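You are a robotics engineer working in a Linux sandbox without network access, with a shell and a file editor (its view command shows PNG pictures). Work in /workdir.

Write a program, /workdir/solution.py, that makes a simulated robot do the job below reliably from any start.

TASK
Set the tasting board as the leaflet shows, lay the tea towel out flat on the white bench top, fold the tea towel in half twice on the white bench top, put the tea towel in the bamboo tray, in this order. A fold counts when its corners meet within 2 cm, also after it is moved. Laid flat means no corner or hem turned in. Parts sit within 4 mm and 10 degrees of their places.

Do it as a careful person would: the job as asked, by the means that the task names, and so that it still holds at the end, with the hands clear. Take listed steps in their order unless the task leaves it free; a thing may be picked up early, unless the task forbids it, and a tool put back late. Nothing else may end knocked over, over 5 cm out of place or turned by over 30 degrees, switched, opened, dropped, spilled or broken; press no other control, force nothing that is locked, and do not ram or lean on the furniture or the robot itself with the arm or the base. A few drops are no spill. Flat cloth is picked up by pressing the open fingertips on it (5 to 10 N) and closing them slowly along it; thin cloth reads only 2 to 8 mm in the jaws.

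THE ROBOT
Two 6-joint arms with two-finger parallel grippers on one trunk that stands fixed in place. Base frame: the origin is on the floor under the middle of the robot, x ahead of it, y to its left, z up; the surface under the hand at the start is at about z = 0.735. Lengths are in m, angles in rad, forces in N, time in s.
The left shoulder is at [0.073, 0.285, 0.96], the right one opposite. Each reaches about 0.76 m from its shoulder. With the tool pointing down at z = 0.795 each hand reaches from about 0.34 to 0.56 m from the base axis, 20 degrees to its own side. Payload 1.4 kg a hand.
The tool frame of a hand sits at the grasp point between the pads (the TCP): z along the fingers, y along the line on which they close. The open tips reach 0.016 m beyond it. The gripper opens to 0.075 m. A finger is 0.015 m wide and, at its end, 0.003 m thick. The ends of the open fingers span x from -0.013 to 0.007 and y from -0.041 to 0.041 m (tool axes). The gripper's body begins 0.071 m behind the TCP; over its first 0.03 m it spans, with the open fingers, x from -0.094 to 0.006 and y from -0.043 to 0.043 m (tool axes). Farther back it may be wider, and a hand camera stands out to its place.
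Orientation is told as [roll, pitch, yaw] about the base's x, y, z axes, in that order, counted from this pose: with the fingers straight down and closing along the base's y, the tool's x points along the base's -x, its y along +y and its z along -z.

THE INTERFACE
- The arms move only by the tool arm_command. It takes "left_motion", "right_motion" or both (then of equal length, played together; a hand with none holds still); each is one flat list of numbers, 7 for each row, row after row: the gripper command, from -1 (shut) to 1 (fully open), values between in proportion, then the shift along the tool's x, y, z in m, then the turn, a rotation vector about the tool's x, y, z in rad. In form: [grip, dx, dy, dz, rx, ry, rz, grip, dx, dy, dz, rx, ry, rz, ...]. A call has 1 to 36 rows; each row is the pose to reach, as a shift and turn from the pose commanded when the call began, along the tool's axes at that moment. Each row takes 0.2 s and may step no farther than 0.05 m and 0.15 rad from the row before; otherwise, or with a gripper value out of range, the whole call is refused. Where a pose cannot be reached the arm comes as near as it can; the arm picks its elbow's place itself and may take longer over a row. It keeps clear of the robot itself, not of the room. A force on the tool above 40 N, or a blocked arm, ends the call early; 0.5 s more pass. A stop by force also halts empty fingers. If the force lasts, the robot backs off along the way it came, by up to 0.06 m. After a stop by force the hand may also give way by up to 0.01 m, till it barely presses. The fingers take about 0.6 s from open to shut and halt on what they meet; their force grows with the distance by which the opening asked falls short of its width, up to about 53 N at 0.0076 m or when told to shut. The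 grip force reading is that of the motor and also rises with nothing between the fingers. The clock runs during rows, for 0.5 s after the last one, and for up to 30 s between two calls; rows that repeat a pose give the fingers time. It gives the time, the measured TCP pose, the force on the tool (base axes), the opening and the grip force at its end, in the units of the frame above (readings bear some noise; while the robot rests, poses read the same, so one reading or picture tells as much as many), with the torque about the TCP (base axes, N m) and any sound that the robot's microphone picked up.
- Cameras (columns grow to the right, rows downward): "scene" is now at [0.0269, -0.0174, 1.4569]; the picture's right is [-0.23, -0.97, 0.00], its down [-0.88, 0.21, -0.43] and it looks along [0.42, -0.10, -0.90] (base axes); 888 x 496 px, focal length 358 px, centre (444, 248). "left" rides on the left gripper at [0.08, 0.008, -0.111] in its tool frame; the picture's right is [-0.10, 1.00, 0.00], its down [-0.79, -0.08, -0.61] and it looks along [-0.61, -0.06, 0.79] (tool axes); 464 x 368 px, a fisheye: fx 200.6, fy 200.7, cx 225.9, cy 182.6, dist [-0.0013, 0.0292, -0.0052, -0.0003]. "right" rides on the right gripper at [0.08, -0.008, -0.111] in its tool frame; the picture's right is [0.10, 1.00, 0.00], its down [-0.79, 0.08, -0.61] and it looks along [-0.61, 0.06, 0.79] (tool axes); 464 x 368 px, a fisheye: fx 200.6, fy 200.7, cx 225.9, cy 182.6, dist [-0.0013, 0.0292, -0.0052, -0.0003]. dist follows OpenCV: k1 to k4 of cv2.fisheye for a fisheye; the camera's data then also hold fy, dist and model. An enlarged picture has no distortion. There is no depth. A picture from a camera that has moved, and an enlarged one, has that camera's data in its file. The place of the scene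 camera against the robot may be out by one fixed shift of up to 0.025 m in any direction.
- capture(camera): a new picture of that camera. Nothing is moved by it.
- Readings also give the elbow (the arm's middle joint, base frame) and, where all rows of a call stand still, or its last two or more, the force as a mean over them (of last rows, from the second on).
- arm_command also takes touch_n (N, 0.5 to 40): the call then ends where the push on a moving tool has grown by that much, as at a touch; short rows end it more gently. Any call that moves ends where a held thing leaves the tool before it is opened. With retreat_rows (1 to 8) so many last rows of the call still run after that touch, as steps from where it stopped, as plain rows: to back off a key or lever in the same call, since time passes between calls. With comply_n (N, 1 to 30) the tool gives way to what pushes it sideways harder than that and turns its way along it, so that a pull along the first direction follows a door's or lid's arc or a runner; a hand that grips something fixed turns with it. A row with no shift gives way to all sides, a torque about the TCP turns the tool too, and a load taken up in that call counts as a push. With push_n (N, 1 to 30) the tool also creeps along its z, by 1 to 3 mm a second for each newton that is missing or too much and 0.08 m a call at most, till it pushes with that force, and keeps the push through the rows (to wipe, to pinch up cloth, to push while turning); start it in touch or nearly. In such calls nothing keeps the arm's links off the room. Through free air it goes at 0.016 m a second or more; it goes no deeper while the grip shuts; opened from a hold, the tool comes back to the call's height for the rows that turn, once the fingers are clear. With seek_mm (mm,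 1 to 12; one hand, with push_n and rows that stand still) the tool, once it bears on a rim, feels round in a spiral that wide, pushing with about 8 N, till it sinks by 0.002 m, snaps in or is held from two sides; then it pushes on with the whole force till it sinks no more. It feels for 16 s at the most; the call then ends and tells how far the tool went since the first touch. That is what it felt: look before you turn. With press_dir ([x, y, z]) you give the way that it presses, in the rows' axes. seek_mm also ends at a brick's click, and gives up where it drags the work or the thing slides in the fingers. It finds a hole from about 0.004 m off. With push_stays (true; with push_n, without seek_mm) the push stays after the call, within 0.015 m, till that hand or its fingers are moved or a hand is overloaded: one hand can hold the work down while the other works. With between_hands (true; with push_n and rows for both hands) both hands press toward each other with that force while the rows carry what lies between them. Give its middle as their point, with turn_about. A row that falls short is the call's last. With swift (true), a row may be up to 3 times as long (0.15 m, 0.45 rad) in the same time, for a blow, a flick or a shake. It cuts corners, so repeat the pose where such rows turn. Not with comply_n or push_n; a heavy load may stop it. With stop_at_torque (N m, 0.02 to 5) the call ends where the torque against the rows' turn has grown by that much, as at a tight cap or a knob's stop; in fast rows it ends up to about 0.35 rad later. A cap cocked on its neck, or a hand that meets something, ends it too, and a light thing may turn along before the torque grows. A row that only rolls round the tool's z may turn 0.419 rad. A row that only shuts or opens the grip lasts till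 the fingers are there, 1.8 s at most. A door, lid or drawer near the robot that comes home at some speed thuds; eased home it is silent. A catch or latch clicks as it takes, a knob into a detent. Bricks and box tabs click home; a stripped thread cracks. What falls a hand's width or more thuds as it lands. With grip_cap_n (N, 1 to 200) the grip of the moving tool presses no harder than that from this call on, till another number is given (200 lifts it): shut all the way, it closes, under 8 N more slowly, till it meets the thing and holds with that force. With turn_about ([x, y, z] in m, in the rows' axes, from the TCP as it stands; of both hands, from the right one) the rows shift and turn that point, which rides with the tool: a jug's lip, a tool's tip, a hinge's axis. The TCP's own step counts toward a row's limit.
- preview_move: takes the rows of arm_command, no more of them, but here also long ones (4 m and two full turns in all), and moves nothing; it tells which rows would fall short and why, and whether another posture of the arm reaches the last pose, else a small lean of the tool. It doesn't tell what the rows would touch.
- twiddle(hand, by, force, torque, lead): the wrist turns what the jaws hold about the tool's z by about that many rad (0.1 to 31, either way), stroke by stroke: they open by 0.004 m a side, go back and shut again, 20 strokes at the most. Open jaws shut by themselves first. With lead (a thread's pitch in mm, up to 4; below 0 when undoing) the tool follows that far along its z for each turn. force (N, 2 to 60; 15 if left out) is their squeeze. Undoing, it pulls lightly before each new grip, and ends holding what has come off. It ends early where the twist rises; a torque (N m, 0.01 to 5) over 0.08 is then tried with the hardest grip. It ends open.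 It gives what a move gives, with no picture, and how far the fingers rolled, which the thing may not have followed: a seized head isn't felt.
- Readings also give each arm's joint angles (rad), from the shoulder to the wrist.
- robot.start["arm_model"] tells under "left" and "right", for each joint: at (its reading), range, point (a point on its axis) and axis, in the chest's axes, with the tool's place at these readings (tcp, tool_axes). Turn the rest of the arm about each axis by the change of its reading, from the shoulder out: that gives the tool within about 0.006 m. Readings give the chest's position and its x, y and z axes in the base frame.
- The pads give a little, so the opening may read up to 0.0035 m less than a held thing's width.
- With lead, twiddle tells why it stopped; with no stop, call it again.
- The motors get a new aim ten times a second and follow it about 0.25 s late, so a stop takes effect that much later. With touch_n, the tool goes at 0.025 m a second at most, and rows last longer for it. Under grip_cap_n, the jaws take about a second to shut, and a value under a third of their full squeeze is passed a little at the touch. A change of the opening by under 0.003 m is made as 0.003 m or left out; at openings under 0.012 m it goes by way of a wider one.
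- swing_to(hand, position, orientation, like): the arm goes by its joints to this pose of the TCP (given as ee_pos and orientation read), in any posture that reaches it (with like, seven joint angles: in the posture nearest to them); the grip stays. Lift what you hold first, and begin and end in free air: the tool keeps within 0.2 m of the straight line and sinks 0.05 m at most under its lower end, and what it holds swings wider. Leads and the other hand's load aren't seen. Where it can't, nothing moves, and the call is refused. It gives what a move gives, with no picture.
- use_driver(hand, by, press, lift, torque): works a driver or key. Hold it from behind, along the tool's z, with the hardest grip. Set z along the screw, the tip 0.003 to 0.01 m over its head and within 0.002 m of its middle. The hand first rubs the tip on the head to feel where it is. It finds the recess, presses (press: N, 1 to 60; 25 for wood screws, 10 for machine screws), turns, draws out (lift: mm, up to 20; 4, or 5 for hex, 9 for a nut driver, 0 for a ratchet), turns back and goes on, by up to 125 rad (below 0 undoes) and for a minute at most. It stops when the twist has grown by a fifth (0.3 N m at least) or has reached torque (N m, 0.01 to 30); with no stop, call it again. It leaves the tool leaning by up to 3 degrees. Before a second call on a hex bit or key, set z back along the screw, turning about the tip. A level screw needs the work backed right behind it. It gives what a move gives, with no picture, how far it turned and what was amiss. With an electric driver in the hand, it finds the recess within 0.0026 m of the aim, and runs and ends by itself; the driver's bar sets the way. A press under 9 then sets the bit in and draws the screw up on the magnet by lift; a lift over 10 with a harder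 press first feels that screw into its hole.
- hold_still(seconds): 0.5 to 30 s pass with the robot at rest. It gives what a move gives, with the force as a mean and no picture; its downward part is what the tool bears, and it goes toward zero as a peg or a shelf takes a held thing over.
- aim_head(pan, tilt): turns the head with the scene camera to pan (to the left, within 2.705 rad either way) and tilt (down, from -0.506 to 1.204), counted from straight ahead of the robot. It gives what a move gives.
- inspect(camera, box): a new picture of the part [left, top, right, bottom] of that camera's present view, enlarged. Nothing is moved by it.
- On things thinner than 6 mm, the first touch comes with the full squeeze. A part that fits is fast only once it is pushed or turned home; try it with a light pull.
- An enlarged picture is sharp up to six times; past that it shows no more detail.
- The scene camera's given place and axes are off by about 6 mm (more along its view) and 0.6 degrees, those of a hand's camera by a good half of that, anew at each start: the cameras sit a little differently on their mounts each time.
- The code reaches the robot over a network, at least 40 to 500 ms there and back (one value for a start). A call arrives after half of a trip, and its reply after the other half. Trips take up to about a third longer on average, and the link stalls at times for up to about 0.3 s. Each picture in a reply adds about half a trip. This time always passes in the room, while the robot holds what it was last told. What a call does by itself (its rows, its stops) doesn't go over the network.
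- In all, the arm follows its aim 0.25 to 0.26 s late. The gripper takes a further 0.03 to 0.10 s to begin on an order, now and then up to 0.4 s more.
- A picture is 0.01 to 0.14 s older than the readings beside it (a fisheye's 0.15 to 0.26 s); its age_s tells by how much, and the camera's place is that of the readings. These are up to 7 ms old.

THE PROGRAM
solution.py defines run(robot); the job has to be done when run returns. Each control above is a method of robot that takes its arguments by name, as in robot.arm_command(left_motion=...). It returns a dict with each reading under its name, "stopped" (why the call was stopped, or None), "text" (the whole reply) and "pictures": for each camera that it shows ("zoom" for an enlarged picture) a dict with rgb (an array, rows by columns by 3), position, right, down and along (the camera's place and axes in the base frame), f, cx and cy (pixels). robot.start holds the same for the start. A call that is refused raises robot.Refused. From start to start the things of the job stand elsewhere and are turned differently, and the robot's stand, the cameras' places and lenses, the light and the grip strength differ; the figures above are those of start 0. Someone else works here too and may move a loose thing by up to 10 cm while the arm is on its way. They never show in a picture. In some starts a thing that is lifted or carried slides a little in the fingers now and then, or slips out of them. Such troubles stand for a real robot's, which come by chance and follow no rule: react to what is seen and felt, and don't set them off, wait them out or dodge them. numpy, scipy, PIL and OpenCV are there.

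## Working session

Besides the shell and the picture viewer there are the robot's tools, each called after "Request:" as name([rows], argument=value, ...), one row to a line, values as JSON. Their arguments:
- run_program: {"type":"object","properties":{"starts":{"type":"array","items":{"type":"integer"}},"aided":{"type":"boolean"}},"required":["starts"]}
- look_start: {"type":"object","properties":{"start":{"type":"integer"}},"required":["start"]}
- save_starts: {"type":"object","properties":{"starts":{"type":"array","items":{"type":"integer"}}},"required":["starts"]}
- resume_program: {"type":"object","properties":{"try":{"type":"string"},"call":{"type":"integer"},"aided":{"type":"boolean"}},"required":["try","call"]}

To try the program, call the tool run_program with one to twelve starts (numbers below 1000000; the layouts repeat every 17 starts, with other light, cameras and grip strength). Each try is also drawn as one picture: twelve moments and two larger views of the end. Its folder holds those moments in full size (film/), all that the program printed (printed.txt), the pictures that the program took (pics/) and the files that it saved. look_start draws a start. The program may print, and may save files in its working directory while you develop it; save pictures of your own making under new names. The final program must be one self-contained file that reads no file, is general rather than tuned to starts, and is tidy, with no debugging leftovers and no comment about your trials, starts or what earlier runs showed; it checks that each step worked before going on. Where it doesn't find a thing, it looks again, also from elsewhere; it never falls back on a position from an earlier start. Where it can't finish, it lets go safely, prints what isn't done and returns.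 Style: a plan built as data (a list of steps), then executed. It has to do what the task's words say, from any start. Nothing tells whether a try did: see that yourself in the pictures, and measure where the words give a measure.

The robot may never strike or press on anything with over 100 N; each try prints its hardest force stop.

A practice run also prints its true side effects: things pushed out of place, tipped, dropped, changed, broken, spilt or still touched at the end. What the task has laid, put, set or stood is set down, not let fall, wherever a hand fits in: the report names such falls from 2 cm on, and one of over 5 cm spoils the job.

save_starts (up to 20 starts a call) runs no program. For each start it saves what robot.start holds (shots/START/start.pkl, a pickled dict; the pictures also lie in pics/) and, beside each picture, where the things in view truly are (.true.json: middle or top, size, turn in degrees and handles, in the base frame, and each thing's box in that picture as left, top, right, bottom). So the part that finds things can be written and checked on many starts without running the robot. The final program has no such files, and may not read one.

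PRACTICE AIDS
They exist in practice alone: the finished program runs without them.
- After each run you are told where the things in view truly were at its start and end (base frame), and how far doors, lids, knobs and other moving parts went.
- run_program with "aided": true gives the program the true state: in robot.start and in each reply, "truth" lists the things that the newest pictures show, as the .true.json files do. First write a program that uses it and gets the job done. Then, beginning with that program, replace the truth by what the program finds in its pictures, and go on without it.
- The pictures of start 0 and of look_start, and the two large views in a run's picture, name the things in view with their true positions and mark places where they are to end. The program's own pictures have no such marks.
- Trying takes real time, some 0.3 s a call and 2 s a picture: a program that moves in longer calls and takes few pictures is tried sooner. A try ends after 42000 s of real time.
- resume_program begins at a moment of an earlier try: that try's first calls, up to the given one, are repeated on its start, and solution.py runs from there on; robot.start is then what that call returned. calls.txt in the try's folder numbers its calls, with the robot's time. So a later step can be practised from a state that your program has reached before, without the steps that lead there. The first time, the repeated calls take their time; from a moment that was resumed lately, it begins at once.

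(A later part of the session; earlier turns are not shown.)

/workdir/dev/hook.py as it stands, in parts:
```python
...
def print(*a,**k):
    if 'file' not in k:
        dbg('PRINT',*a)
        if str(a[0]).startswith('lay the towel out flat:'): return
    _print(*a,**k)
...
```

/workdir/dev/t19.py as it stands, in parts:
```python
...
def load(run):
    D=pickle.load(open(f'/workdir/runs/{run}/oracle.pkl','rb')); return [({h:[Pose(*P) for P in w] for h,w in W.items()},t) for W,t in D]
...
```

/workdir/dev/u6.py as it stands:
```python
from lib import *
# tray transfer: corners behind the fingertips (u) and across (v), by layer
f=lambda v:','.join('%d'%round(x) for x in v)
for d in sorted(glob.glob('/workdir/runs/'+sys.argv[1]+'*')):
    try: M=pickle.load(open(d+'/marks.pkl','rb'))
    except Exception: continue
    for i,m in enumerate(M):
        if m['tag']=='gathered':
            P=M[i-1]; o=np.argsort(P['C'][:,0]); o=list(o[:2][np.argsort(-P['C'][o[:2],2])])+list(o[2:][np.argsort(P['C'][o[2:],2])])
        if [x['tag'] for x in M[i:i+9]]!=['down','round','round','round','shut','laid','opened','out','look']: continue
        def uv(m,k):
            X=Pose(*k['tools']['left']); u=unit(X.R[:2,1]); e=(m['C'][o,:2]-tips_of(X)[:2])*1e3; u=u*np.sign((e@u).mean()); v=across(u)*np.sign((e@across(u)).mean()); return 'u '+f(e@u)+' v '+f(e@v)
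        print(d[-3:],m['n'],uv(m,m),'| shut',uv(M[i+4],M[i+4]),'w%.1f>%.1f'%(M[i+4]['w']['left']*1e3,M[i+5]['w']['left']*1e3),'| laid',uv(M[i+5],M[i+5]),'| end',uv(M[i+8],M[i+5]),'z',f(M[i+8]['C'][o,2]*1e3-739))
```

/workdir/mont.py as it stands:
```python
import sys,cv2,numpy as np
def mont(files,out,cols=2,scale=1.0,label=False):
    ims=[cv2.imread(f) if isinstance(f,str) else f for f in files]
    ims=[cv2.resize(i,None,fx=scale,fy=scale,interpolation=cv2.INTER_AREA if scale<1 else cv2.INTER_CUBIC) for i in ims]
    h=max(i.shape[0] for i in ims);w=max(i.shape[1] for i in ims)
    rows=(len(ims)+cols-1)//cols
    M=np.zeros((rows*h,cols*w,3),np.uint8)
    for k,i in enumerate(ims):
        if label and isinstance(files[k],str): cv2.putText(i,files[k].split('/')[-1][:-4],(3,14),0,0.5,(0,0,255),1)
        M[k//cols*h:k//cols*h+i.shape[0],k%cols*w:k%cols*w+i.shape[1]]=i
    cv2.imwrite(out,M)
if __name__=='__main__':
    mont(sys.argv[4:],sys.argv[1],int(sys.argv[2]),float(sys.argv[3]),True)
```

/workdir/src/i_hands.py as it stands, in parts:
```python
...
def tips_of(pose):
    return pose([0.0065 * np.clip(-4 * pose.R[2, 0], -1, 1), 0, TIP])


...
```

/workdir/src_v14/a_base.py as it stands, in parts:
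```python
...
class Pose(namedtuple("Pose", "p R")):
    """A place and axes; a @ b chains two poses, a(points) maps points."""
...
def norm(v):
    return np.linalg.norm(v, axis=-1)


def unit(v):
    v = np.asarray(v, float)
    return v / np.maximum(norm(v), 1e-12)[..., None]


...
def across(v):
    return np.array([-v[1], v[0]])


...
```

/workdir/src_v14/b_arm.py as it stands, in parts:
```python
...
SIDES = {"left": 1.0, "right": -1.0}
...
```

```bash
cd /workdir/dev; cat > v1.py <<'E'
from lib import *
f=lambda v:','.join('%d'%round(x) for x in v)
for d in sorted(glob.glob('/workdir/runs/'+sys.argv[1]+'*')):
    M=pickle.load(open(d+'/marks.pkl','rb'))
    for i,m in enumerate(M):
        if m['tag']=='stroked':
            h=min(SIDES,key=lambda h:m['tools'][h][0][2]); T=Pose(*m['tools'][h]); D=norm(m['C'][:,:2]-T.p[:2]); js=[j for j in range(4) if D[j]<0.09]
            print(d[-3:],m['n'],h[0],'open',m['open'],'lean %.2f'%math.acos(-T.R[2,2]),'w',f([x['w'][h]*1e3 for x in M[i-1:i+6]]))
            for j in js:
                u=unit(T.R[:2,1]); u=u*np.sign(u@(m['C'][j,:2]-T.p[:2]))
                print('     z',f([x['C'][j,2]*1e3-735 for x in M[i-2:i+7]]),' u',f([(x['C'][j,:2]-M[i-2]['C'][j,:2])@u*1e3 for x in M[i-2:i+7]]),' outer-tip',f([(tips_of(Pose(*x['tools'][h]))[:2]-x['C'][j,:2])@u*1e3+x['w'][h]*500 for x in M[i-1:i+6]]),'v %d'%((tips_of(T)[:2]-m['C'][j,:2])@across(u)*1e3))
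E
python3 v1.py 066_start25[025679]; python3 v1.py 066_start260; grep -h "tilt\|level\|TRUE ready\|STOP" ../runs/066_start25[3579]/dbg.txt | grep -B1 -A3 "tilt\|level" | cut -c1-220 | head -40
```

```text
250 318 r open 0.51 lean 0.25 w 13,42,24,20,25,34,41
     z 1,1,1,1,1,0,0,1,1  u 0,0,-9,-15,-14,-19,-19,-19,-14  outer-tip -34,-5,-4,-10,0,7,12 v 13
     z 8,8,5,5,5,3,1,1,1  u 0,1,-7,-13,-13,-12,-12,-14,-6  outer-tip -33,-5,-4,-8,-4,2,10 v 10
250 355 l open 0.5 lean 0.25 w 13,42,24,20,27,34,41
     z 2,3,3,2,3,1,0,2,2  u 0,0,-9,-14,-14,-20,-22,-20,-21  outer-tip -39,-10,-9,-12,-1,7,10 v -6
     z 1,1,1,0,0,0,0,1,1  u 0,-1,-8,-13,-15,-19,-21,-20,-20  outer-tip -33,-5,-4,-6,4,12,15 v -6
250 553 l open 0.27 lean 0.25 w 12,42,24,20,25,34,41
     z 1,1,1,0,0,0,1,1,1  u 0,0,-3,-9,-11,-16,-20,-21,-19  outer-tip -35,-10,-9,-12,-3,7,13 v -13
     z 3,3,1,1,1,1,1,3,3  u 0,0,-5,-11,-14,-18,-17,-18,-18  outer-tip -33,-6,-5,-8,1,6,12 v 0
     z 3,4,6,3,3,1,1,3,3  u 0,0,-5,-10,-13,-18,-22,-21,-20  outer-tip -39,-12,-12,-14,-4,5,9 v -9
     z 3,6,6,3,2,3,1,2,3  u 0,0,-2,-7,-9,-8,-10,-11,-12  outer-tip -39,-15,-15,-18,-15,-7,-1 v -21
252 341 l open 0.5 lean 0.25 w 13,42,22,17,26,33,40
     z 3,4,2,1,2,1,0,2,2  u 0,1,-6,-13,-15,-16,-19,-16,-15  outer-tip -41,-14,-15,-17,-10,-2,1 v -17
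     z 2,2,1,0,0,0,1,1,1  u 0,1,-9,-15,-18,-18,-23,-20,-18  outer-tip -40,-11,-12,-13,-7,3,6 v -14
252 380 r open 0.5 lean 0.12 w 12,42,24,18,26,33,40
     z 10,12,2,3,3,1,1,1,1  u 0,0,-7,-10,-13,-9,-10,-12,-8  outer-tip -30,-2,-2,-4,-2,4,11 v 6
     z 7,6,1,0,1,0,1,1,1  u 0,1,-5,-10,-14,-14,-16,-13,-10  outer-tip -29,-1,-1,-2,6,12,14 v 9
252 538 r open 0.28 lean 0.38 w 13,42,23,19,25,32,39
     z 1,1,1,15,18,8,6,6,3  u 0,0,-7,0,1,1,-1,-2,-3  outer-tip -14,15,-1,-7,-2,4,10 v 31
     z 3,3,1,0,1,2,3,3,2  u 0,-1,-7,-17,-8,-4,-5,-7,-6  outer-tip -17,11,12,-2,-2,4,10 v 7
     z 4,6,6,6,9,8,4,5,5  u 0,1,-7,-7,-16,-6,-4,-6,-5  outer-tip -21,8,0,4,-2,1,8 v -23
     z 7,5,2,1,2,2,2,2,3  u 0,0,-7,-17,-15,-16,-14,-16,-16  outer-tip -19,9,10,3,9,12,18 v 4
255 178 r open 0.95 lean 0.03 w 12,42,24,19,25,32,39
     z 7,10,9,8,8,7,1,1,7  u 0,5,-3,-7,-12,-6,-7,-9,1  outer-tip -50,-21,-21,-21,-22,-15,-8 v 0
255 238 l open 0.95 lean 0.24 w 13,42,24,18,25,32,40
     z 1,3,6,9,9,3,1,0,2  u 0,2,-3,-10,-11,-6,-6,-6,1  outer-tip -41,-14,-11,-16,-15,-8,-1 v 7
255 898 l open 0.93 lean 0.03 w 13,42,22,19,25,32,39
     z 1,2,1,0,1,1,1,1,1  u 0,19,13,9,7,4,1,2,15  outer-tip -54,-26,-26,-26,-17,-10,-6 v -9
256 292 r open 0.91 lean 0.03 w 12,50,22,20,25,33,39
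     z 27,27,1,1,1,1,1,1,2  u 0,0,11,5,4,11,14,12,12  outer-tip -42,-22,-22,-25,-26,-22,-13 v -11
256 601 l open 0.51 lean 0.25 w 12,42,25,19,26,32,40
     z 1,1,1,1,1,0,0,1,1  u 0,0,-8,-13,-16,-16,-18,-18,-14  outer-tip -39,-10,-8,-12,-4,3,8 v -5
     z 5,7,6,6,7,1,1,2,4  u 0,2,-3,-9,-11,-7,-10,-11,-5  outer-tip -35,-8,-6,-9,-7,1,8 v -2
256 638 r open 0.5 lean 0.12 w 14,42,25,18,26,33,41
     z 3,3,1,1,1,0,0,2,2  u 0,0,-8,-12,-14,-17,-21,-20,-19  outer-tip -39,-11,-11,-14,-3,5,9 v 4
     z 4,4,2,2,2,1,0,4,4  u 0,-1,-6,-10,-12,-14,-18,-17,-14  outer-tip -40,-14,-13,-17,-7,1,5 v 9
256 810 l open 0.26 lean 0.38 w 11,42,22,18,26,32,40
     z 3,5,6,5,6,0,0,5,5  u 0,-1,-5,-10,-11,-12,-17,-16,-14  outer-tip -38,-11,-10,-15,-6,3,7 v 4
     z 6,9,7,5,6,1,0,6,6  u 0,-1,-6,-11,-12,-13,-17,-18,-15  outer-tip -39,-12,-11,-15,-7,2,8 v 0
     z 7,9,9,7,8,2,0,8,6  u 0,-1,-3,-9,-10,-10,-15,-18,-12  outer-tip -39,-14,-13,-17,-10,-1,7 v -1
     z 1,1,0,0,1,0,0,1,1  u 0,0,-4,-10,-13,-13,-16,-15,-15  outer-tip -33,-6,-4,-7,1,8,12 v -10
257 337 l open 0.95 lean 0.50 w 13,42,23,16,23,30,35
     z 1,10,7,4,2,6,3,3,6  u 0,8,31,26,24,32,35,36,42  outer-tip -31,-32,-32,-35,-37,-33,-28 v -7
257 602 l open 0.96 lean 0.12 w 13,42,23,15,22,28,37
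     z 16,20,12,9,9,3,2,0,9  u 0,-2,-3,-7,-9,-4,0,0,1  outer-tip -32,-10,-12,-15,-13,-9,-3 v -4
259 426 r open 0.96 lean 0.38 w 12,42,24,18,27,31,41
     z 1,1,1,0,0,0,0,1,2  u 0,34,25,22,19,24,21,21,27  outer-tip -49,-16,-19,-20,-17,-10,-4 v 4
260 671 l open 0.94 lean 0.03 w 12,61,24,16,22,28,37
     z 28,30,6,1,1,1,1,1,2  u 0,5,31,26,23,28,28,32,36  outer-tip -39,-24,-25,-28,-27,-23,-18 v 6
260 721 l open 0.94 lean 0.03 w 12,42,24,16,21,30,37
     z 9,9,4,1,1,0,0,9,8  u 0,1,11,6,3,3,3,1,4  outer-tip -17,-6,-7,-10,-6,2,9 v -10
260 771 l open 0.93 lean 0.04 w 14,42,24,14,24,28,36
     z 8,12,9,7,8,1,0,7,9  u 0,3,-1,-4,-9,-4,-6,-5,-2  outer-tip -28,-4,-5,-6,-3,2,5 v -5
```

```bash
cd /workdir/dev; cat tv.py raw.py; python3 tv.py 3 500 066_start250:622 066_start250:681 066_start252:597 066_start256:871 066_start256:923 066_start256:723
```

```text
from lib import *
from t16 import cloth_of
# tv.py cols size RUN:n ...  towel from above (x up, y left) with quad, true corners, and the fingertips of the next press
ims=[]; S=int(sys.argv[2])
for a in sys.argv[3:]:
    run,n=a.split(':'); V=views(run+'*'); ks=[k for k in V if V[k]['cam']=='scene']; k=max(ks) if n=='end' else min(ks,key=lambda k:abs(k-int(n))); e=V[k]; v=view_of(e); c=cloth_of(v)
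    q=c.quad(); mid=q.mean(0); R=np.abs(c.line-mid).max()+0.015
    g=np.linspace(R,-R,S); P=np.stack([*np.meshgrid(mid[0]+g,mid[1]+g,indexing='ij'),np.full((S,S),0.738)],-1)
    uv=v.project(P.reshape(-1,3)).reshape(S,S,2).astype(np.float32); im=cv2.remap(v.rgb.astype(np.float32),uv[...,0],uv[...,1],cv2.INTER_CUBIC)[...,::-1]
    im=np.clip(im*330,0,255).astype(np.uint8).copy(); px=lambda p:tuple(int(round(t)) for t in ((mid+R-np.array(p)[:2])/(2*R)*(S-1))[::-1])
    M=pickle.load(open(glob.glob(f'../runs/{run}*')[0]+'/marks.pkl','rb')); p=[m for m in M if m['tag']=='pressed' and k<m['n']<k+45]
    for h,t in (p[0]['tools'].items() if p else []):
        T=Pose(*t)
        for s in(-1,1): cv2.circle(im,px(tips_of(T)+s*p[0]['w'][h]/2*T.R[:,1]),3,(0,140,255),-1)
    for m in [*middles_of(q),*q]: cv2.circle(im,px(m),2,(255,0,0),-1)
    t=[x for x in e['truth'] or [] if x['name']=='tea towel' and 'own_corners' in x]
    for p in (t[0]['own_corners'] if t else []): cv2.circle(im,px(p),2,(0,0,255),-1)
    cv2.putText(im,f'{run} {k}',(3,14),0,.5,(0,0,255),1); ims.append(im); print(run,k,(middles_of(q)*1e3).round().tolist(),(sides_of(q)*1e3).round())
mont(ims,'../pics/a.png',int(sys.argv[1]),1)
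from lib import *
# raw.py cols width run:n,n   pictures cropped to the towel, true corners as small dots
ims=[]; W=int(sys.argv[2])
for a in sys.argv[3:]:
    run,ns=a.split(':'); V=views(run+'*')
    for n in ns.split(','):
        k=min(V,key=lambda k:abs(k-int(n))); e=V[k]; v=view_of(e); im=np.clip(v.rgb[...,::-1]*300,0,255).astype(np.uint8)
        px=np.argwhere((blobs(opened(is_cloth(v),2),50) or [np.ones(im.shape[:2],bool)])[0]); lo,hi=px.min(0),px.max(0); c=(lo+hi)/2; r=(hi-lo).max()/2+12; s=W/2/r
        M=np.array([[s,0,W/2-s*c[1]],[0,s,W/2-s*c[0]]]); im=cv2.warpAffine(im,M,(W,W),flags=cv2.INTER_CUBIC)
        t=[x for x in e['truth'] or [] if x['name']=='tea towel' and 'own_corners' in x]
        if t:
            for i,p in enumerate(v.project(t[0]['own_corners'])):
                p=M@[*p,1]
                if np.abs(p).max()<3000: cv2.circle(im,(int(p[0]),int(p[1])),2,(0,0,255),-1); cv2.putText(im,'ABCD'[i],(int(p[0])+4,int(p[1])-4),0,.45,(0,0,255),1)
        cv2.putText(im,f"{run} {k} {e['cam']}",(3,14),0,.55,(0,0,255),1); ims.append(im)
mont(ims,'../pics/a.png',int(sys.argv[1]),1)
066_start250 622 [[379.0, -88.0], [465.0, -18.0], [392.0, 62.0], [306.0, -8.0]] [163. 153. 155. 146.]
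066_start250 681 [[371.0, 189.0], [455.0, 259.0], [387.0, 340.0], [303.0, 270.0]] [151. 154. 154. 149.]
066_start252 597 [[417.0, -53.0], [510.0, 24.0], [448.0, 103.0], [355.0, 27.0]] [158. 152. 154. 166.]
066_start256 871 [[341.0, -139.0], [417.0, -65.0], [342.0, 11.0], [265.0, -63.0]] [152. 150. 151. 150.]
066_start256 923 [[299.0, 213.0], [383.0, 141.0], [455.0, 218.0], [371.0, 291.0]] [140. 165. 162. 149.]
066_start256 723 [[439.0, -124.0], [603.0, -88.0], [479.0, 18.0], [315.0, -18.0]] [296. 146. 296. 150.]
```

View /workdir/pics/a.png

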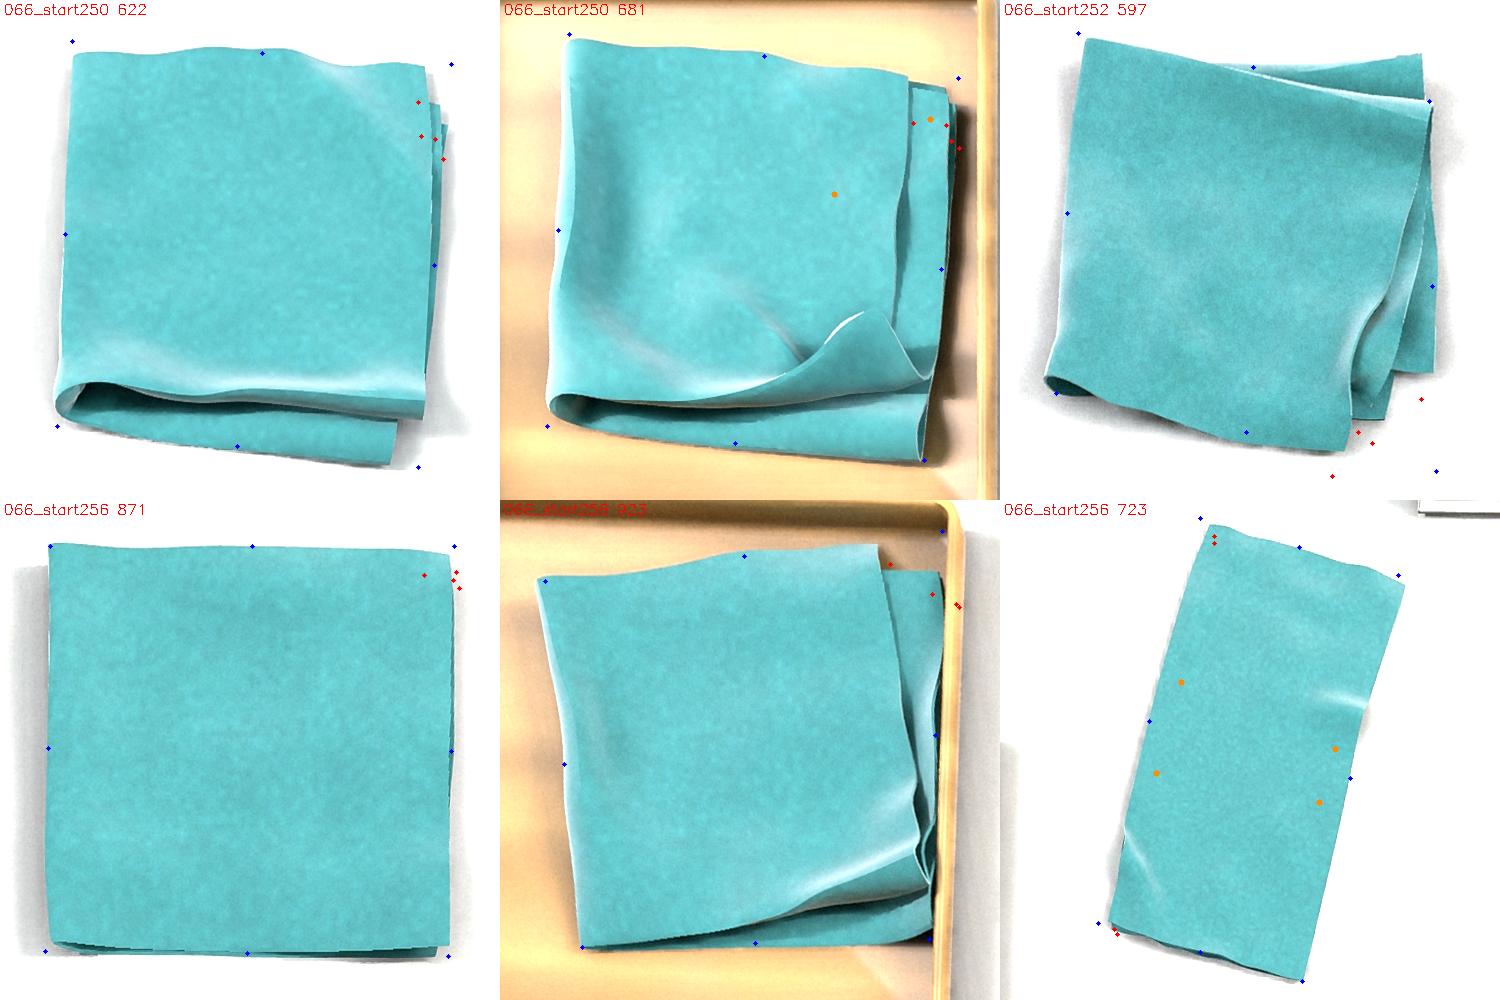

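```bash
cd /workdir/dev; awk '$1>=880 && $1<=925' ../runs/066_start256/dbg.txt | cut -c1-260; awk '$1>=636 && $1<=682' ../runs/066_start250/dbg.txt | grep TRUE | cut -c1-260; ls ../data/066_start256 | sort -n | awk '$1+0>880' | tr '\n' ' '; ls ../data/066_start250 | sort -n | awk '$1+0>636 && $1+0<670' | tr '\n' ' '; cat full.py
```

```text
 880 1013.2 not a cup [0.436 0.49 ] 0.1042
 881 1013.2 not a cup [0.206 0.488] 0.1042
 881 1013.2 survey [ 0.481 -0.362  0.751] -85.0053 [] ('teapot', [0.335, -0.343, 0.735]) ('lid', [0.232, -0.457, 0.735]) ('cup', [0.263, -0.266, 0.735]) ('cup', [0.344, -0.585, 0.735]) ('cup', [0.32, -0.411, 0.735])
 882 1013.2 TRUE look 0.27 0.749 [[401, -142, 738], [404, -140, 739], [407, -141, 740], [406, -129, 736]]
 882 1013.2 FOLDED 2 [0.151 0.15  0.151 0.149] [0.152 0.15  0.152 0.15 ] [0.    0.005 0.005 0.003] 0.2667
 886 1026.4 cloth seen left [ 0.682 -6.186 -2.792] [-0.     0.     0.577] 0.898
 889 1029.5 cloth seen left [0.979 1.111 1.426] [-0.     0.     0.697] 0.7075
 891 1033.2 TRUE down [-2.898  1.312  0.897] [-0.1, 2.8, 7.7] 0.27 0.749 [[401, -142, 738], [404, -140, 739], [407, -141, 740], [406, -129, 736]] ('l', [338, 19, 748], 30.4)
 892 1034.0 TRUE round [-2.298  0.012  2.7  ] [2.0, 0.3, -3.4] 0.27 0.749 [[401, -142, 738], [404, -140, 739], [407, -141, 740], [406, -129, 736]] ('l', [339, 17, 750], 30.7)
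 893 1035.4 TRUE round [  0.402 -20.488   3.   ] [-1.1, 2.7, 2.1] 0.27 0.749 [[401, -142, 738], [404, -140, 739], [407, -141, 740], [406, -129, 736]] ('l', [341, -3, 750], 30.7)
 894 1037.0 TRUE round [  0.902 -43.088   3.6  ] [-1.5, 1.5, 1.8] 0.26 0.75 [[399, -159, 738], [402, -157, 739], [405, -158, 740], [405, -146, 736]] ('l', [342, -26, 750], 30.7)
 896 1038.1 view 0
 899 1042.9 TRUE pinned [-1.6, 1.1, 7.0] 0 0.26 0.75 [[398, -163, 738], [401, -161, 739], [404, -162, 740], [404, -150, 736]] ('l', [341, -29, 737], 30.4)
 902 1045.7 TRUE wad [2.4, -0.7, 8.4] 0 0.25 0.759 [[397, -157, 739], [400, -155, 741], [403, -150, 741], [403, -144, 736]] ('l', [341, -25, 738], 13.5)
 906 1049.3 TRUE shut 0 0.25 0.759 [[399, -169, 739], [402, -167, 741], [405, -159, 742], [405, -156, 736]] ('l', [344, -34, 741], 8.9)
 907 1056.5 TRUE laid 0.27 0.771 [[435, 132, 747], [436, 132, 751], [452, 159, 740], [440, 142, 740]] ('l', [371, 286, 745], 8.9)
 909 1059.1 TRUE opened 0.27 0.771 [[435, 131, 747], [436, 132, 751], [452, 159, 740], [440, 142, 740]] ('l', [369, 274, 749], 28.1)
 910 1061.0 TRUE out 0.28 0.77 [[435, 131, 747], [436, 132, 751], [452, 159, 740], [440, 142, 740]] ('l', [369, 306, 788], 28.1)
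 911 1062.6 PRINT put_in_  0.28 [21 33 33] n911 t3474
 911 1062.6 STEP check the towel in the tray
 920 1066.8 not a cup [0.436 0.49 ] 0.0938
 921 1066.8 not a cup [0.496 0.488] 0.1042
 922 1066.8 not a cup [0.206 0.488] 0.0938
 922 1066.8 survey [ 0.481 -0.362  0.751] -85.0085 [] ('teapot', [0.335, -0.343, 0.735]) ('lid', [0.232, -0.457, 0.735]) ('cup', [0.263, -0.266, 0.735]) ('cup', [0.344, -0.585, 0.735]) ('cup', [0.32, -0.411, 0.735])
 923 1066.8 TRUE look 0.28 0.77 [[435, 131, 747], [436, 132, 751], [452, 159, 740], [440, 142, 740]]
 923 1066.8 FOLDED 2 [0.148 0.14  0.164 0.161] [0.162 0.161 0.162 0.161] [0.002 0.001 0.004 0.016] 0.2734
 923 1066.8 TRAY [[-0.079, 0.047], [-0.064, -0.114], [0.096, -0.099], [0.081, 0.062]]
 923 1066.8 PRINT check_t  0.28 [21 33 33] n923 t3487
 923 1066.8 STEP check the board
 637  712.9 TRUE look 0.27 0.759 [[431, -82, 736], [422, -91, 738], [430, -88, 738], [445, -81, 739]]
 646  735.9 TRUE down [ 0.659 -0.659  0.149] [-0.5, 1.2, 5.1] 0.27 0.759 [[431, -82, 736], [422, -91, 738], [430, -88, 738], [445, -81, 739]] ('l', [391, 67, 747], 29.4)
 647  736.7 TRUE round [-3.541 -0.659  2.2  ] [2.9, -0.1, -2.5] 0.27 0.759 [[431, -82, 736], [422, -91, 738], [430, -88, 738], [445, -81, 739]] ('l', [387, 67, 749], 29.7)
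 648  738.1 TRUE round [  0.659 -21.959   4.6  ] [-0.8, 1.4, -1.1] 0.27 0.759 [[431, -82, 736], [422, -91, 738], [430, -88, 738], [445, -82, 739]] ('l', [391, 46, 751], 29.7)
 649  739.6 TRUE round [ -0.841 -45.859   3.9  ] [-1.9, 2.2, 2.2] 0.27 0.759 [[429, -103, 736], [420, -112, 738], [428, -108, 738], [444, -102, 739]] ('l', [390, 22, 751], 29.7)
 654  745.3 TRUE pinned [-2.7, 1.2, 6.4] 0 0.26 0.759 [[429, -105, 736], [419, -114, 738], [427, -111, 738], [443, -105, 739]] ('l', [391, 19, 737], 29.7)
 657  748.3 TRUE wad [3.6, -1.2, 7.0] 0 0.26 0.762 [[430, -100, 736], [421, -108, 739], [429, -105, 739], [444, -97, 739]] ('l', [390, 20, 737], 13.8)
 661  752.2 TRUE shut 0 0.26 0.768 [[422, -118, 736], [413, -126, 738], [421, -123, 738], [435, -112, 740]] ('l', [388, 7, 739], 7.3)
 662  759.2 TRUE laid 0.24 0.775 [[428, 188, 740], [419, 183, 745], [422, 186, 746], [428, 202, 747]] ('l', [382, 317, 751], 3.0)
 664  761.9 TRUE opened 0.25 0.772 [[428, 187, 740], [419, 182, 745], [422, 185, 746], [429, 200, 747]] ('l', [380, 305, 756], 28.4)
 665  763.8 TRUE out 0.26 0.767 [[428, 187, 740], [419, 182, 745], [422, 185, 746], [429, 200, 747]] ('l', [382, 335, 796], 28.4)
 681  769.5 TRUE look 0.26 0.767 [[428, 187, 740], [419, 182, 745], [422, 185, 746], [429, 200, 747]]
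881.pkl 882.pkl 886.pkl 889.pkl 896.pkl 899.pkl 902.pkl 906.pkl 913.pkl 914.pkl 915.pkl 916.pkl 917.pkl 918.pkl 919.pkl 920.pkl 921.pkl 922.pkl 923.pkl 924.pkl 925.pkl 926.pkl 927.pkl 928.pkl 929.pkl 930.pkl 931.pkl 932.pkl 933.pkl 637.pkl 641.pkl 644.pkl 651.pkl 654.pkl 657.pkl 661.pkl 668.pkl 669.pkl from lib import *
# full.py cols W run:n,n  whole pictures with true corners
ims=[]; W=int(sys.argv[2])
for a in sys.argv[3:]:
    run,ns=a.split(':'); V=views(run+'*')
    for n in ns.split(','):
        k=min(V,key=lambda k:abs(k-int(n))); e=V[k]; v=view_of(e); im=np.clip(np.clip(v.rgb[...,::-1],0,9)**0.8*290,0,255).astype(np.uint8)
        s=W/im.shape[1]; im=cv2.resize(im,None,fx=s,fy=s,interpolation=cv2.INTER_AREA if s<1 else cv2.INTER_CUBIC)
        t=[x for x in e['truth'] or [] if x['name']=='tea towel' and 'own_corners' in x]
        if t:
            for i,p in enumerate(v.project(t[0]['own_corners'])*s):
                if np.abs(p).max()<3000: cv2.circle(im,(int(p[0]),int(p[1])),2,(0,0,255),-1); cv2.putText(im,'ABCD'[i],(int(p[0])+4,int(p[1])-4),0,.45,(0,0,255),1)
        H=int(W*0.8); im=im[max(0,(im.shape[0]-H)//2):][:H]; im=np.pad(im,((0,H-im.shape[0]),(0,0),(0,0)))
        cv2.putText(im,f"{run} {k} {e['cam']}",(3,14),0,.5,(0,0,255),1); ims.append(im)
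mont(ims,'../pics/a.png',int(sys.argv[1]),1)
```

```bash
cd /workdir/dev; python3 full.py 4 450 066_start256:896,899,902,906 066_start250:651,654,657,661
```

```text
(no output)
```

View /workdir/pics/a.png

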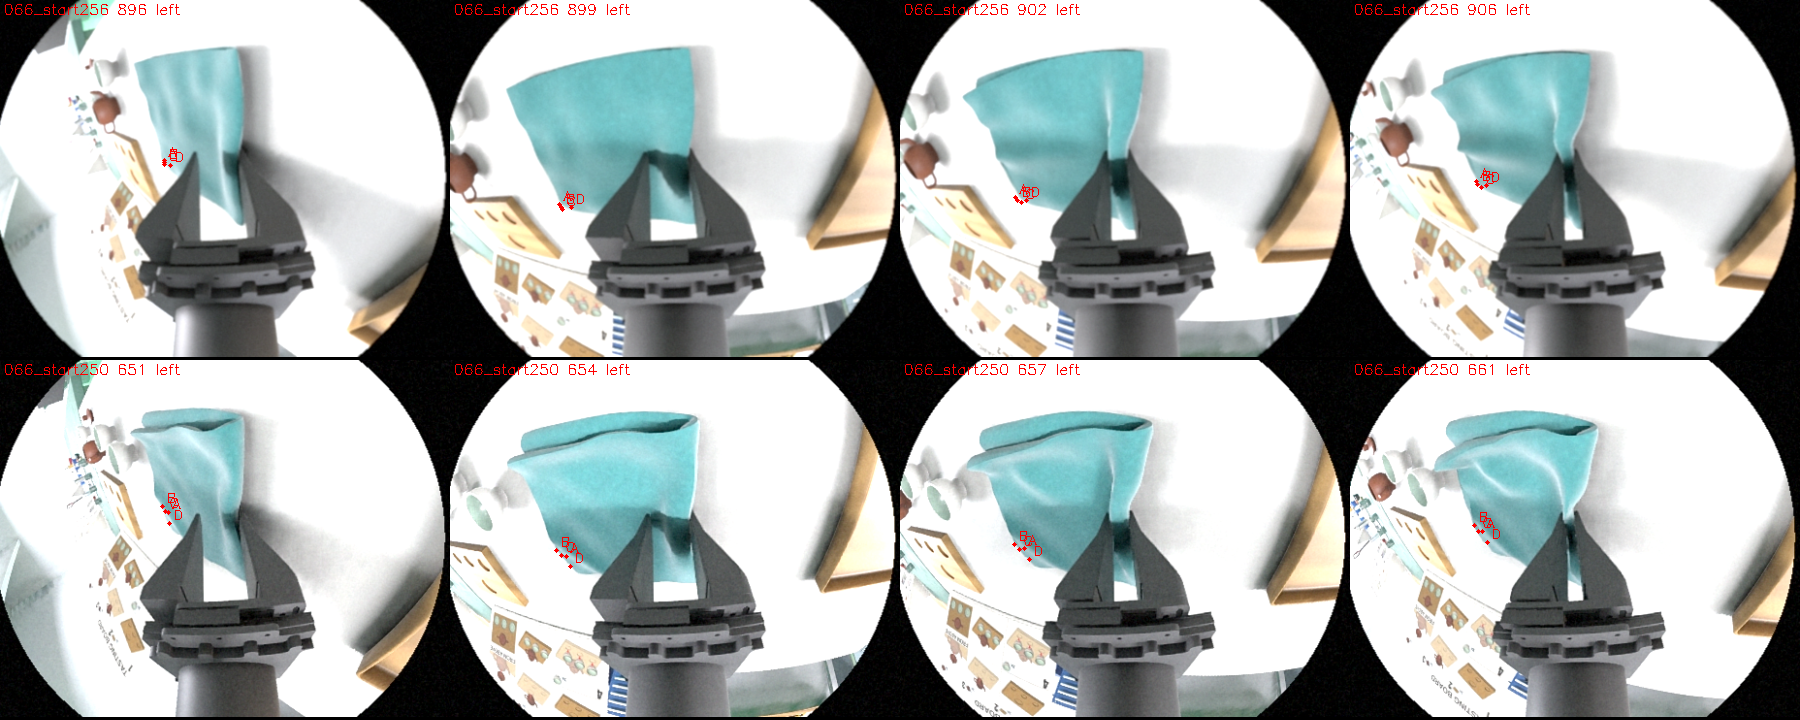

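```bash
cd /workdir/dev; python3 u6.py 064; python3 u6.py 063;  python3 u6.py 062; sed -n '/^def scoop/,/^def put_in/p' ../src_v14/k_folds.py; python3 u4.py 066; python3 u4.py 064; cat ../src/d_space.py | sed -n 1,60p
```

```text
240 826 u 136,161,162,162 v 48,59,60,59 | shut u 116,142,142,141 v 51,63,63,62 w5.5>5.5 | laid u 123,128,127,126 v 76,73,73,73 | end u 123,128,126,125 v 77,73,74,74 z 1,2,4,8
241 795 u 149,154,159,142 v 62,65,66,77 | shut u 133,139,138,118 v 64,68,66,73 w3.8>2.2 | laid u 139,141,138,121 v 45,45,40,53 | end u 145,146,143,127 v 43,43,38,53 z 1,3,14,13
241 2071 u 146,160,153,151 v 76,78,65,65 | shut u 113,126,119,113 v 81,84,69,67 w2.9>2.9 | laid u 122,137,125,120 v 49,48,32,34 | end u 125,140,127,121 v 48,47,31,35 z 1,3,6,10
243 1351 u 111,129,141,141 v 77,79,68,71 | shut u 87,105,119,138 v 78,81,72,66 w2.5>2.5 | laid u 92,115,130,147 v 44,34,31,26 | end u 96,118,133,150 v 44,33,30,25 z 2,1,1,4
243 2392 u 143,151,150,138 v 84,76,79,84 | shut u 130,138,137,116 v 80,70,75,82 w1.8>1.8 | laid u 141,142,141,114 v 56,50,52,66 | end u 141,143,142,115 v 56,49,52,67 z 4,3,5,8
244 641 u 127,148,154,151 v 64,53,53,59 | shut u 100,120,125,121 v 65,55,55,60 w3.7>3.6 | laid u 84,101,102,102 v 92,90,89,91 | end u 83,101,102,103 v 93,90,89,90 z 1,1,2,3
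244 1302 u 153,158,156,129 v 51,44,59,59 | shut u 128,134,131,102 v 58,51,65,63 w8.3>8.4 | laid u 111,118,114,82 v 95,89,103,93 | end u 46,53,50,18 v 75,70,83,72 z 3,5,9,25
244 1877 u 137,147,146,135 v 76,67,71,63 | shut u 131,140,140,128 v 76,67,71,63 w4.0>4.0 | laid u 124,130,129,120 v 92,85,89,78 | end u 124,130,129,120 v 92,85,89,78 z 1,5,7,21
244 2831 u 138,145,147,142 v 78,73,76,71 | shut u 114,121,123,117 v 76,71,74,70 w3.4>3.4 | laid u 102,106,107,102 v 100,96,99,93 | end u 102,106,107,102 v 100,96,99,93 z 1,2,5,9
245 2898 u 141,160,157,160 v 24,49,49,50 | shut u 120,137,134,136 v 23,49,49,48 w3.8>3.8 | laid u 137,136,131,133 v 46,46,47,47 | end u 137,137,132,134 v 46,46,47,47 z 1,7,7,9
248 1058 u 150,156,162,145 v 69,63,66,65 | shut u 136,141,147,130 v 68,62,65,63 w5.0>4.8 | laid u 151,153,157,142 v 16,8,12,13 | end u 153,155,160,145 v 16,8,11,12 z 1,3,8,19
248 1844 u 142,159,155,136 v 82,62,76,76 | shut u 114,134,128,107 v 90,71,83,75 w4.0>3.6 | laid u 135,151,148,123 v 46,23,37,37 | end u 135,151,149,123 v 46,23,37,37 z 1,4,8,22
249 1576 u 151,157,156,142 v 64,61,61,50 | shut u 135,141,141,115 v 69,66,64,49 w3.7>3.7 | laid u 139,143,143,114 v 59,55,50,37 | end u 139,143,144,118 v 59,55,50,40 z 3,4,9,25
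249 2289 u 143,152,151,151 v 71,72,66,66 | shut u 116,123,124,124 v 73,74,68,67 w3.3>3.3 | laid u 124,127,127,128 v 53,54,48,48 | end u 125,128,128,128 v 53,54,48,48 z 4,6,7,13
249 3521 u 149,168,153,153 v 59,48,63,64 | shut u 130,148,134,133 v 62,50,66,66 w3.2>3.3 | laid u 138,149,136,135 v 42,30,47,49 | end u 138,149,137,135 v 42,30,47,49 z 1,8,1,6
221 575 u 138,148,149,143 v 61,56,54,57 | shut u 124,133,134,126 v 59,55,52,53 w4.1>3.6 | laid u 122,127,128,121 v 63,60,56,57 | end u 121,127,128,121 v 63,60,56,57 z 3,7,7,9
221 1057 u 129,138,143,141 v 63,63,50,53 | shut u 118,126,126,124 v 59,59,46,49 w6.2>2.9 | laid u 116,119,117,118 v 59,58,45,46 | end u 117,120,119,121 v 59,59,46,46 z 1,2,7,9
225 855 u 141,148,152,151 v 73,83,80,75 | shut u 121,129,124,124 v 73,82,80,76 w8.4>3.6 | laid u 126,134,121,120 v 79,83,85,82 | end u 126,133,121,120 v 79,84,85,82 z 2,5,4,14
227 674 u 106,123,149,153 v 71,71,71,71 | shut u 85,103,128,133 v 70,70,72,72 w1.8>1.8 | laid u 70,99,180,171 v 93,92,84,88 | end u 70,99,180,171 v 93,92,84,88 z 4,10,23,19
232 725 u 144,156,152,136 v 70,57,40,85 | shut u 113,126,121,94 v 73,61,43,92 w3.3>3.3 | laid u 120,122,115,93 v 50,43,27,80 | end u 120,123,116,94 v 51,44,27,79 z 1,4,23,5
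236 610 u 150,158,158,155 v 75,73,69,78 | shut u 122,130,130,127 v 79,78,73,83 w4.4>4.4 | laid u 120,121,121,117 v 74,74,70,80 | end u 120,122,121,118 v 74,74,70,81 z 1,5,6,7
def scoop(job, cloth, pinches, out):
    """Slides the lower finger of a tilted hand in under the folded towel's crease, and shuts the other one on it."""
    rig, opening = job.rig, 0.03
    (hand, each), = pinches.items()
    start = Stage(at(each.nip.spot + 0.045 * out[:2], BENCH_Z + 0.001), 0.0, TILT * np.cross(UP, out))
    shut = held_poses(job, Room(job.blocks(tray_open=True)), pinches, start)[hand][1]
    wide = shut.shifted(upper_side(shut) * opening / 2)
    job.come_to({hand: wide.shifted(0.04 * UP)}, opening)
    for height in (0.02, 0.008):
        sight_cloth(job, hand, cloth, each.nip.spot, [0.007, 0.007, 0.003])
        rig.settle(hand, wide.shifted(height * UP))
    rig.settle(hand, wide.shifted(-0.004 * UP), sink=True, press=4.0)
    dbg("TRUE", "down", (rig.pose(hand).p - wide.p) * 1e3, rig.state[hand + "_contact_force"])
    rig.offset[hand] = rig.offset[hand] + (wide.p[2] - rig.pose(hand).p[2]) * UP
    for forward in (0.0, 0.02, 0.045):
        push_on(rig, {hand: [wide.shifted(0.004 * UP - forward * out)]}, pace=0.006)
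        dbg("TRUE", "round", (rig.pose(hand).p - wide.p) * 1e3, rig.state[hand + "_contact_force"])
    dbg("view", job.hand_view(hand) and 0)
    now = rig.pose(hand)
    push_on(rig, {hand: [now.shifted(-upper_side(now) * opening / 2)]}, opening=0.0, pace=0.003)
    rig.grip([hand], 0.0, rows=2, grip_cap_n=200)
    dbg("TRUE", "shut")
    if rig.width(hand) < 0.35 * LAYER:
        raise Trouble("the fingers didn't get round the folded towel")


def put_in_tray(job):
250 497 u -158,-154,124,125 v 10,8,14,17 | shut -128,-124,89,86 v 31,27,34,35 hand 2,1 w3.8,3.8 | hung v 12,5,13,20 | end u -3,7,3,-7 v 0,-8,1,7 z 1,3,3,3
252 489 u -159,-156,122,127 v -3,2,13,12 | shut -133,-126,84,84 v 15,21,35,34 hand 3,2 w4.2,2.7 | hung v -5,13,13,29 | end u 21,-2,1,-20 v -18,2,1,15 z 4,3,7,1
256 759 u -148,-151,135,140 v -4,-8,7,9 | shut -112,-119,102,105 v 16,14,24,26 hand 0,1 w4.3,4.0 | hung v 4,-1,3,3 | end u -11,5,4,2 v 2,-3,0,2 z 1,3,6,7
240 760 u -131,-150,140,147 v -4,1,10,9 | shut -99,-115,106,111 v 13,26,31,30 hand 1,3 w3.9,4.3 | hung v -3,10,6,6 | end u -20,6,7,7 v -11,3,4,3 z 1,1,2,8
241 731 u -147,-142,146,144 v 14,14,9,14 | shut -114,-111,112,90 v 29,28,27,34 hand 3,1 w3.5,3.4 | hung v 7,8,5,13 | end u 0,4,8,-11 v -6,-1,1,6 z 1,3,10,12
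241 2005 u -142,-147,142,147 v 9,10,10,11 | shut -107,-114,111,114 v 30,34,31,32 hand 1,0 w3.8,2.2 | hung v 8,24,7,3 | end u -10,2,5,3 v 5,8,-5,-8 z 1,2,5,9
241 3115 u -146,-143,146,149 v 6,7,13,11 | shut -110,-105,114,116 v 32,31,31,28 hand -1,1 w4.5,2.2 | hung v 12,-1,6,5 | end u -2,-1,3,-1 v 9,-4,-1,-4 z 3,1,5,21
242 1122 u -147,-130,138,126 v 21,5,27,21 | shut -112,-101,97,82 v 44,26,54,45 hand 1,3 w4.3,2.7 | hung v 37,14,20,33 | end u -1,6,14,-19 v 6,-11,4,1 z 1,11,21,22
243 1260 u -133,-149,142,149 v 8,12,8,4 | shut -101,-116,108,112 v 23,31,32,28 hand -1,0 w3.6,2.2 | hung v 6,15,3,1 | end u -21,-2,12,11 v -1,5,-3,-1 z 5,5,2,9
243 2328 u -155,-146,138,135 v 2,6,18,18 | shut -119,-116,106,102 v 19,21,37,37 hand -2,3 w4.3,4.0 | hung v 12,8,10,10 | end u -3,6,5,-8 v 3,-5,-1,2 z 6,1,1,9
244 577 u -143,-143,147,146 v 16,19,24,25 | shut -113,-114,116,115 v 31,34,39,40 hand 0,1 w6.1,3.9 | hung v 16,16,11,20 | end u -18,4,10,4 v 3,-3,-3,3 z 1,1,1,1
244 1236 u -150,-137,152,131 v 8,19,23,14 | shut -113,-111,109,91 v 34,36,53,40 hand 3,3 w3.6,3.2 | hung v 26,25,35,34 | end u 4,11,6,-21 v -2,-7,8,0 z 3,4,7,24
244 1811 u -147,-145,147,134 v 14,12,23,18 | shut -114,-113,115,104 v 38,35,42,33 hand 1,0 w4.5,3.7 | hung v 28,18,26,18 | end u -5,6,4,-5 v 6,-2,3,-6 z 1,4,6,25
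244 2765 u -148,-140,141,136 v 18,20,32,32 | shut -113,-111,108,102 v 37,36,51,49 hand 0,2 w3.7,3.7 | hung v 28,24,27,27 | end u -5,2,4,-1 v 3,-1,2,-3 z 1,1,5,11
245 1076 u -161,-160,125,130 v 14,14,16,15 | shut -128,-127,89,99 v 29,29,35,37 hand 0,2 w4.2,4.2 | hung v 15,14,20,22 | end u -17,4,16,-3 v 9,7,2,-18 z 10,6,5,5
245 2834 u -160,-161,112,126 v -1,7,17,18 | shut -130,-131,79,92 v 16,26,30,33 hand 2,2 w3.5,3.8 | hung v -1,16,10,14 | end u -7,4,1,3 v -23,7,7,8 z 1,9,10,11
247 619 u -163,-148,133,145 v 12,9,11,-2 | shut -119,-121,93,111 v 41,29,36,23 hand 2,0 w4.0,3.0 | hung v 29,10,34,-7 | end u -10,4,-16,22 v 9,-6,13,-16 z 1,2,1,6
248 525 u -134,-145,147,152 v 10,16,13,16 | shut -97,-105,118,120 v 41,49,30,31 hand 2,-2 w4.0,4.2 | hung v 8,9,21,25 | end u -9,10,6,-8 v -16,-19,15,21 z 1,1,1,2
248 994 u -137,-134,148,141 v 17,12,25,20 | shut -101,-99,116,83 v 39,35,40,39 hand -1,-2 w4.8,3.0 | hung v 23,17,21,16 | end u -4,4,8,-8 v 2,-3,3,-2 z 1,3,6,20
248 1780 u -143,-142,149,139 v 10,8,20,15 | shut -101,-107,118,107 v 38,34,36,30 hand 0,1 w4.2,4.0 | hung v 27,8,24,21 | end u -8,12,6,-10 v 8,-10,3,-1 z 2,2,6,18
249 1512 u -144,-141,149,134 v 15,16,15,9 | shut -109,-106,113,100 v 34,36,40,31 hand 0,2 w4.6,3.3 | hung v 13,11,12,4 | end u -2,5,4,-7 v 5,2,3,-10 z 3,3,9,24
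249 2225 u -139,-144,145,150 v 10,12,20,19 | shut -100,-105,104,109 v 37,41,44,44 hand 2,2 w4.3,2.4 | hung v 25,33,26,24 | end u -7,1,4,3 v 2,3,-3,-3 z 5,7,6,12
249 2749 u -139,-142,142,146 v 14,21,20,19 | shut -111,-114,107,111 v 25,32,34,34 hand 0,3 w4.6,1.9 | hung v 12,24,-4,-2 | end u -10,5,5,0 v 10,13,-13,-10 z 1,1,12,19
249 3453 u -128,-144,146,155 v 12,16,20,14 | shut -101,-121,114,118 v 21,24,35,34 hand 2,4 w3.5,3.9 | hung v 12,4,14,18 | end u -6,14,-4,-4 v -1,-8,4,5 z 4,5,2,6
# ---------------------------------------------------------------- room for the hands

# An upright block from the bench to its top, with its corners rounded by a radius that adds to its size.
Block = namedtuple("Block", "pose half radius top")
ROBOT_BLOCKS = [Block(upright([-0.04, 0, 0]), np.array([0.2, 0.425]), 0.0, 0.85),
                *(Block(upright(shoulder(hand)), np.zeros(2), 0.08, 1.05) for hand in SIDES)]


def hand_balls(opening):
    """Balls (x, y, z, radius) in the tool's axes that stand for the fingers, the gripper and its camera."""
    balls = [(x, side * (opening / 2 + 0.002 + 0.06 * back), TIP - 0.003 - back, 0.003 + 0.06 * back)
             for side in (-1, 1) for back in (0.0, 0.01, 0.02, 0.032, 0.044, 0.056)
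             for x in np.linspace(0.003, -0.005 - back, 2 + int(back / 0.012))]
    balls += [(x, side * (opening / 2 + 0.004), -0.047, 0.009) for side in (-1, 1) for x in (-0.072, -0.087)]
    balls += [(x, y, -0.085, 0.016) for x in (-0.08, -0.044, -0.008) for y in (-0.03, 0.0, 0.03)]
    balls += [(-0.044, 0, -0.125, 0.04), (-0.044, 0, -0.175, 0.05), (0.08, 0, -0.111, 0.018), (0.035, 0, -0.135, 0.012)]
    return np.array(balls)


def robot_mask(rig, view):
    """The part of a picture that the robot's base, arms and hands take up."""
    cube = np.array(list(itertools.product((-1, 1), repeat=3)))
    clouds = [cube * [0.165, 0.43, 0.05] + [0, 0, 0.8]]
    for hand in SIDES:
        tool, joints, _ = arm_at(hand, joints_for(hand, rig.reading(hand)))
        links = [*joints[1:5], tool([-0.044, 0, -0.09])]
        clouds += [np.concatenate([a + 0.045 * cube, b + 0.045 * cube]) for a, b in zip(links, links[1:])]
        clouds += [tool(ball[:3] + ball[3] * cube) for ball in hand_balls(rig.width(hand))]
    return view.covered(clouds, 2)


class Room:
    """Blocks to keep clear of."""

    def __init__(self, blocks):
        self.blocks = list(blocks)
        self.middles = np.array([block.pose.p[:2] for block in self.blocks]).reshape(-1, 1, 2)
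        self.axes = np.array([block.pose.R[:2, :2] for block in self.blocks]).reshape(-1, 2, 2)
        self.halves = np.array([block.half for block in self.blocks]).reshape(-1, 1, 2)
        self.radii, self.tops = np.array([block[2:] for block in self.blocks]).reshape(-1, 2).T[..., None]

    def distance(self, points):
        outside = np.abs((points[:, :2] - self.middles) @ self.axes) - self.halves
        beside = norm(np.maximum(outside, 0)) + np.minimum(outside.max(-1), 0) - self.radii
        return np.maximum(beside, points[:, 2] - self.tops).min(0, initial=1.0)

    def gap(self, tool, balls):
        """The least distance of balls that ride on the tool."""
        return (self.distance(tool(balls[:, :3])) - balls[:, 3]).min()


def arms_gap(poses, balls):
    """How much room to spare the two hands, and the forearms behind them, leave each other in these poses."""
    gaps = []
    for cloud, margin in ((balls, 0.03), (HULL, 0.016)):
        left, right = (poses[hand](cloud[:, :3]) for hand in SIDES)
        gaps.append((norm(left[:, None] - right) - cloud[:, 3:] - cloud[:, 3]).min() - margin)
    left, right = (np.linspace(*arm_at(hand, joints_for(hand, poses[hand]))[1][[2, 4]], 7) for hand in SIDES)
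    return min(*gaps, norm(left[:, None] - right).min() - 0.15)
```

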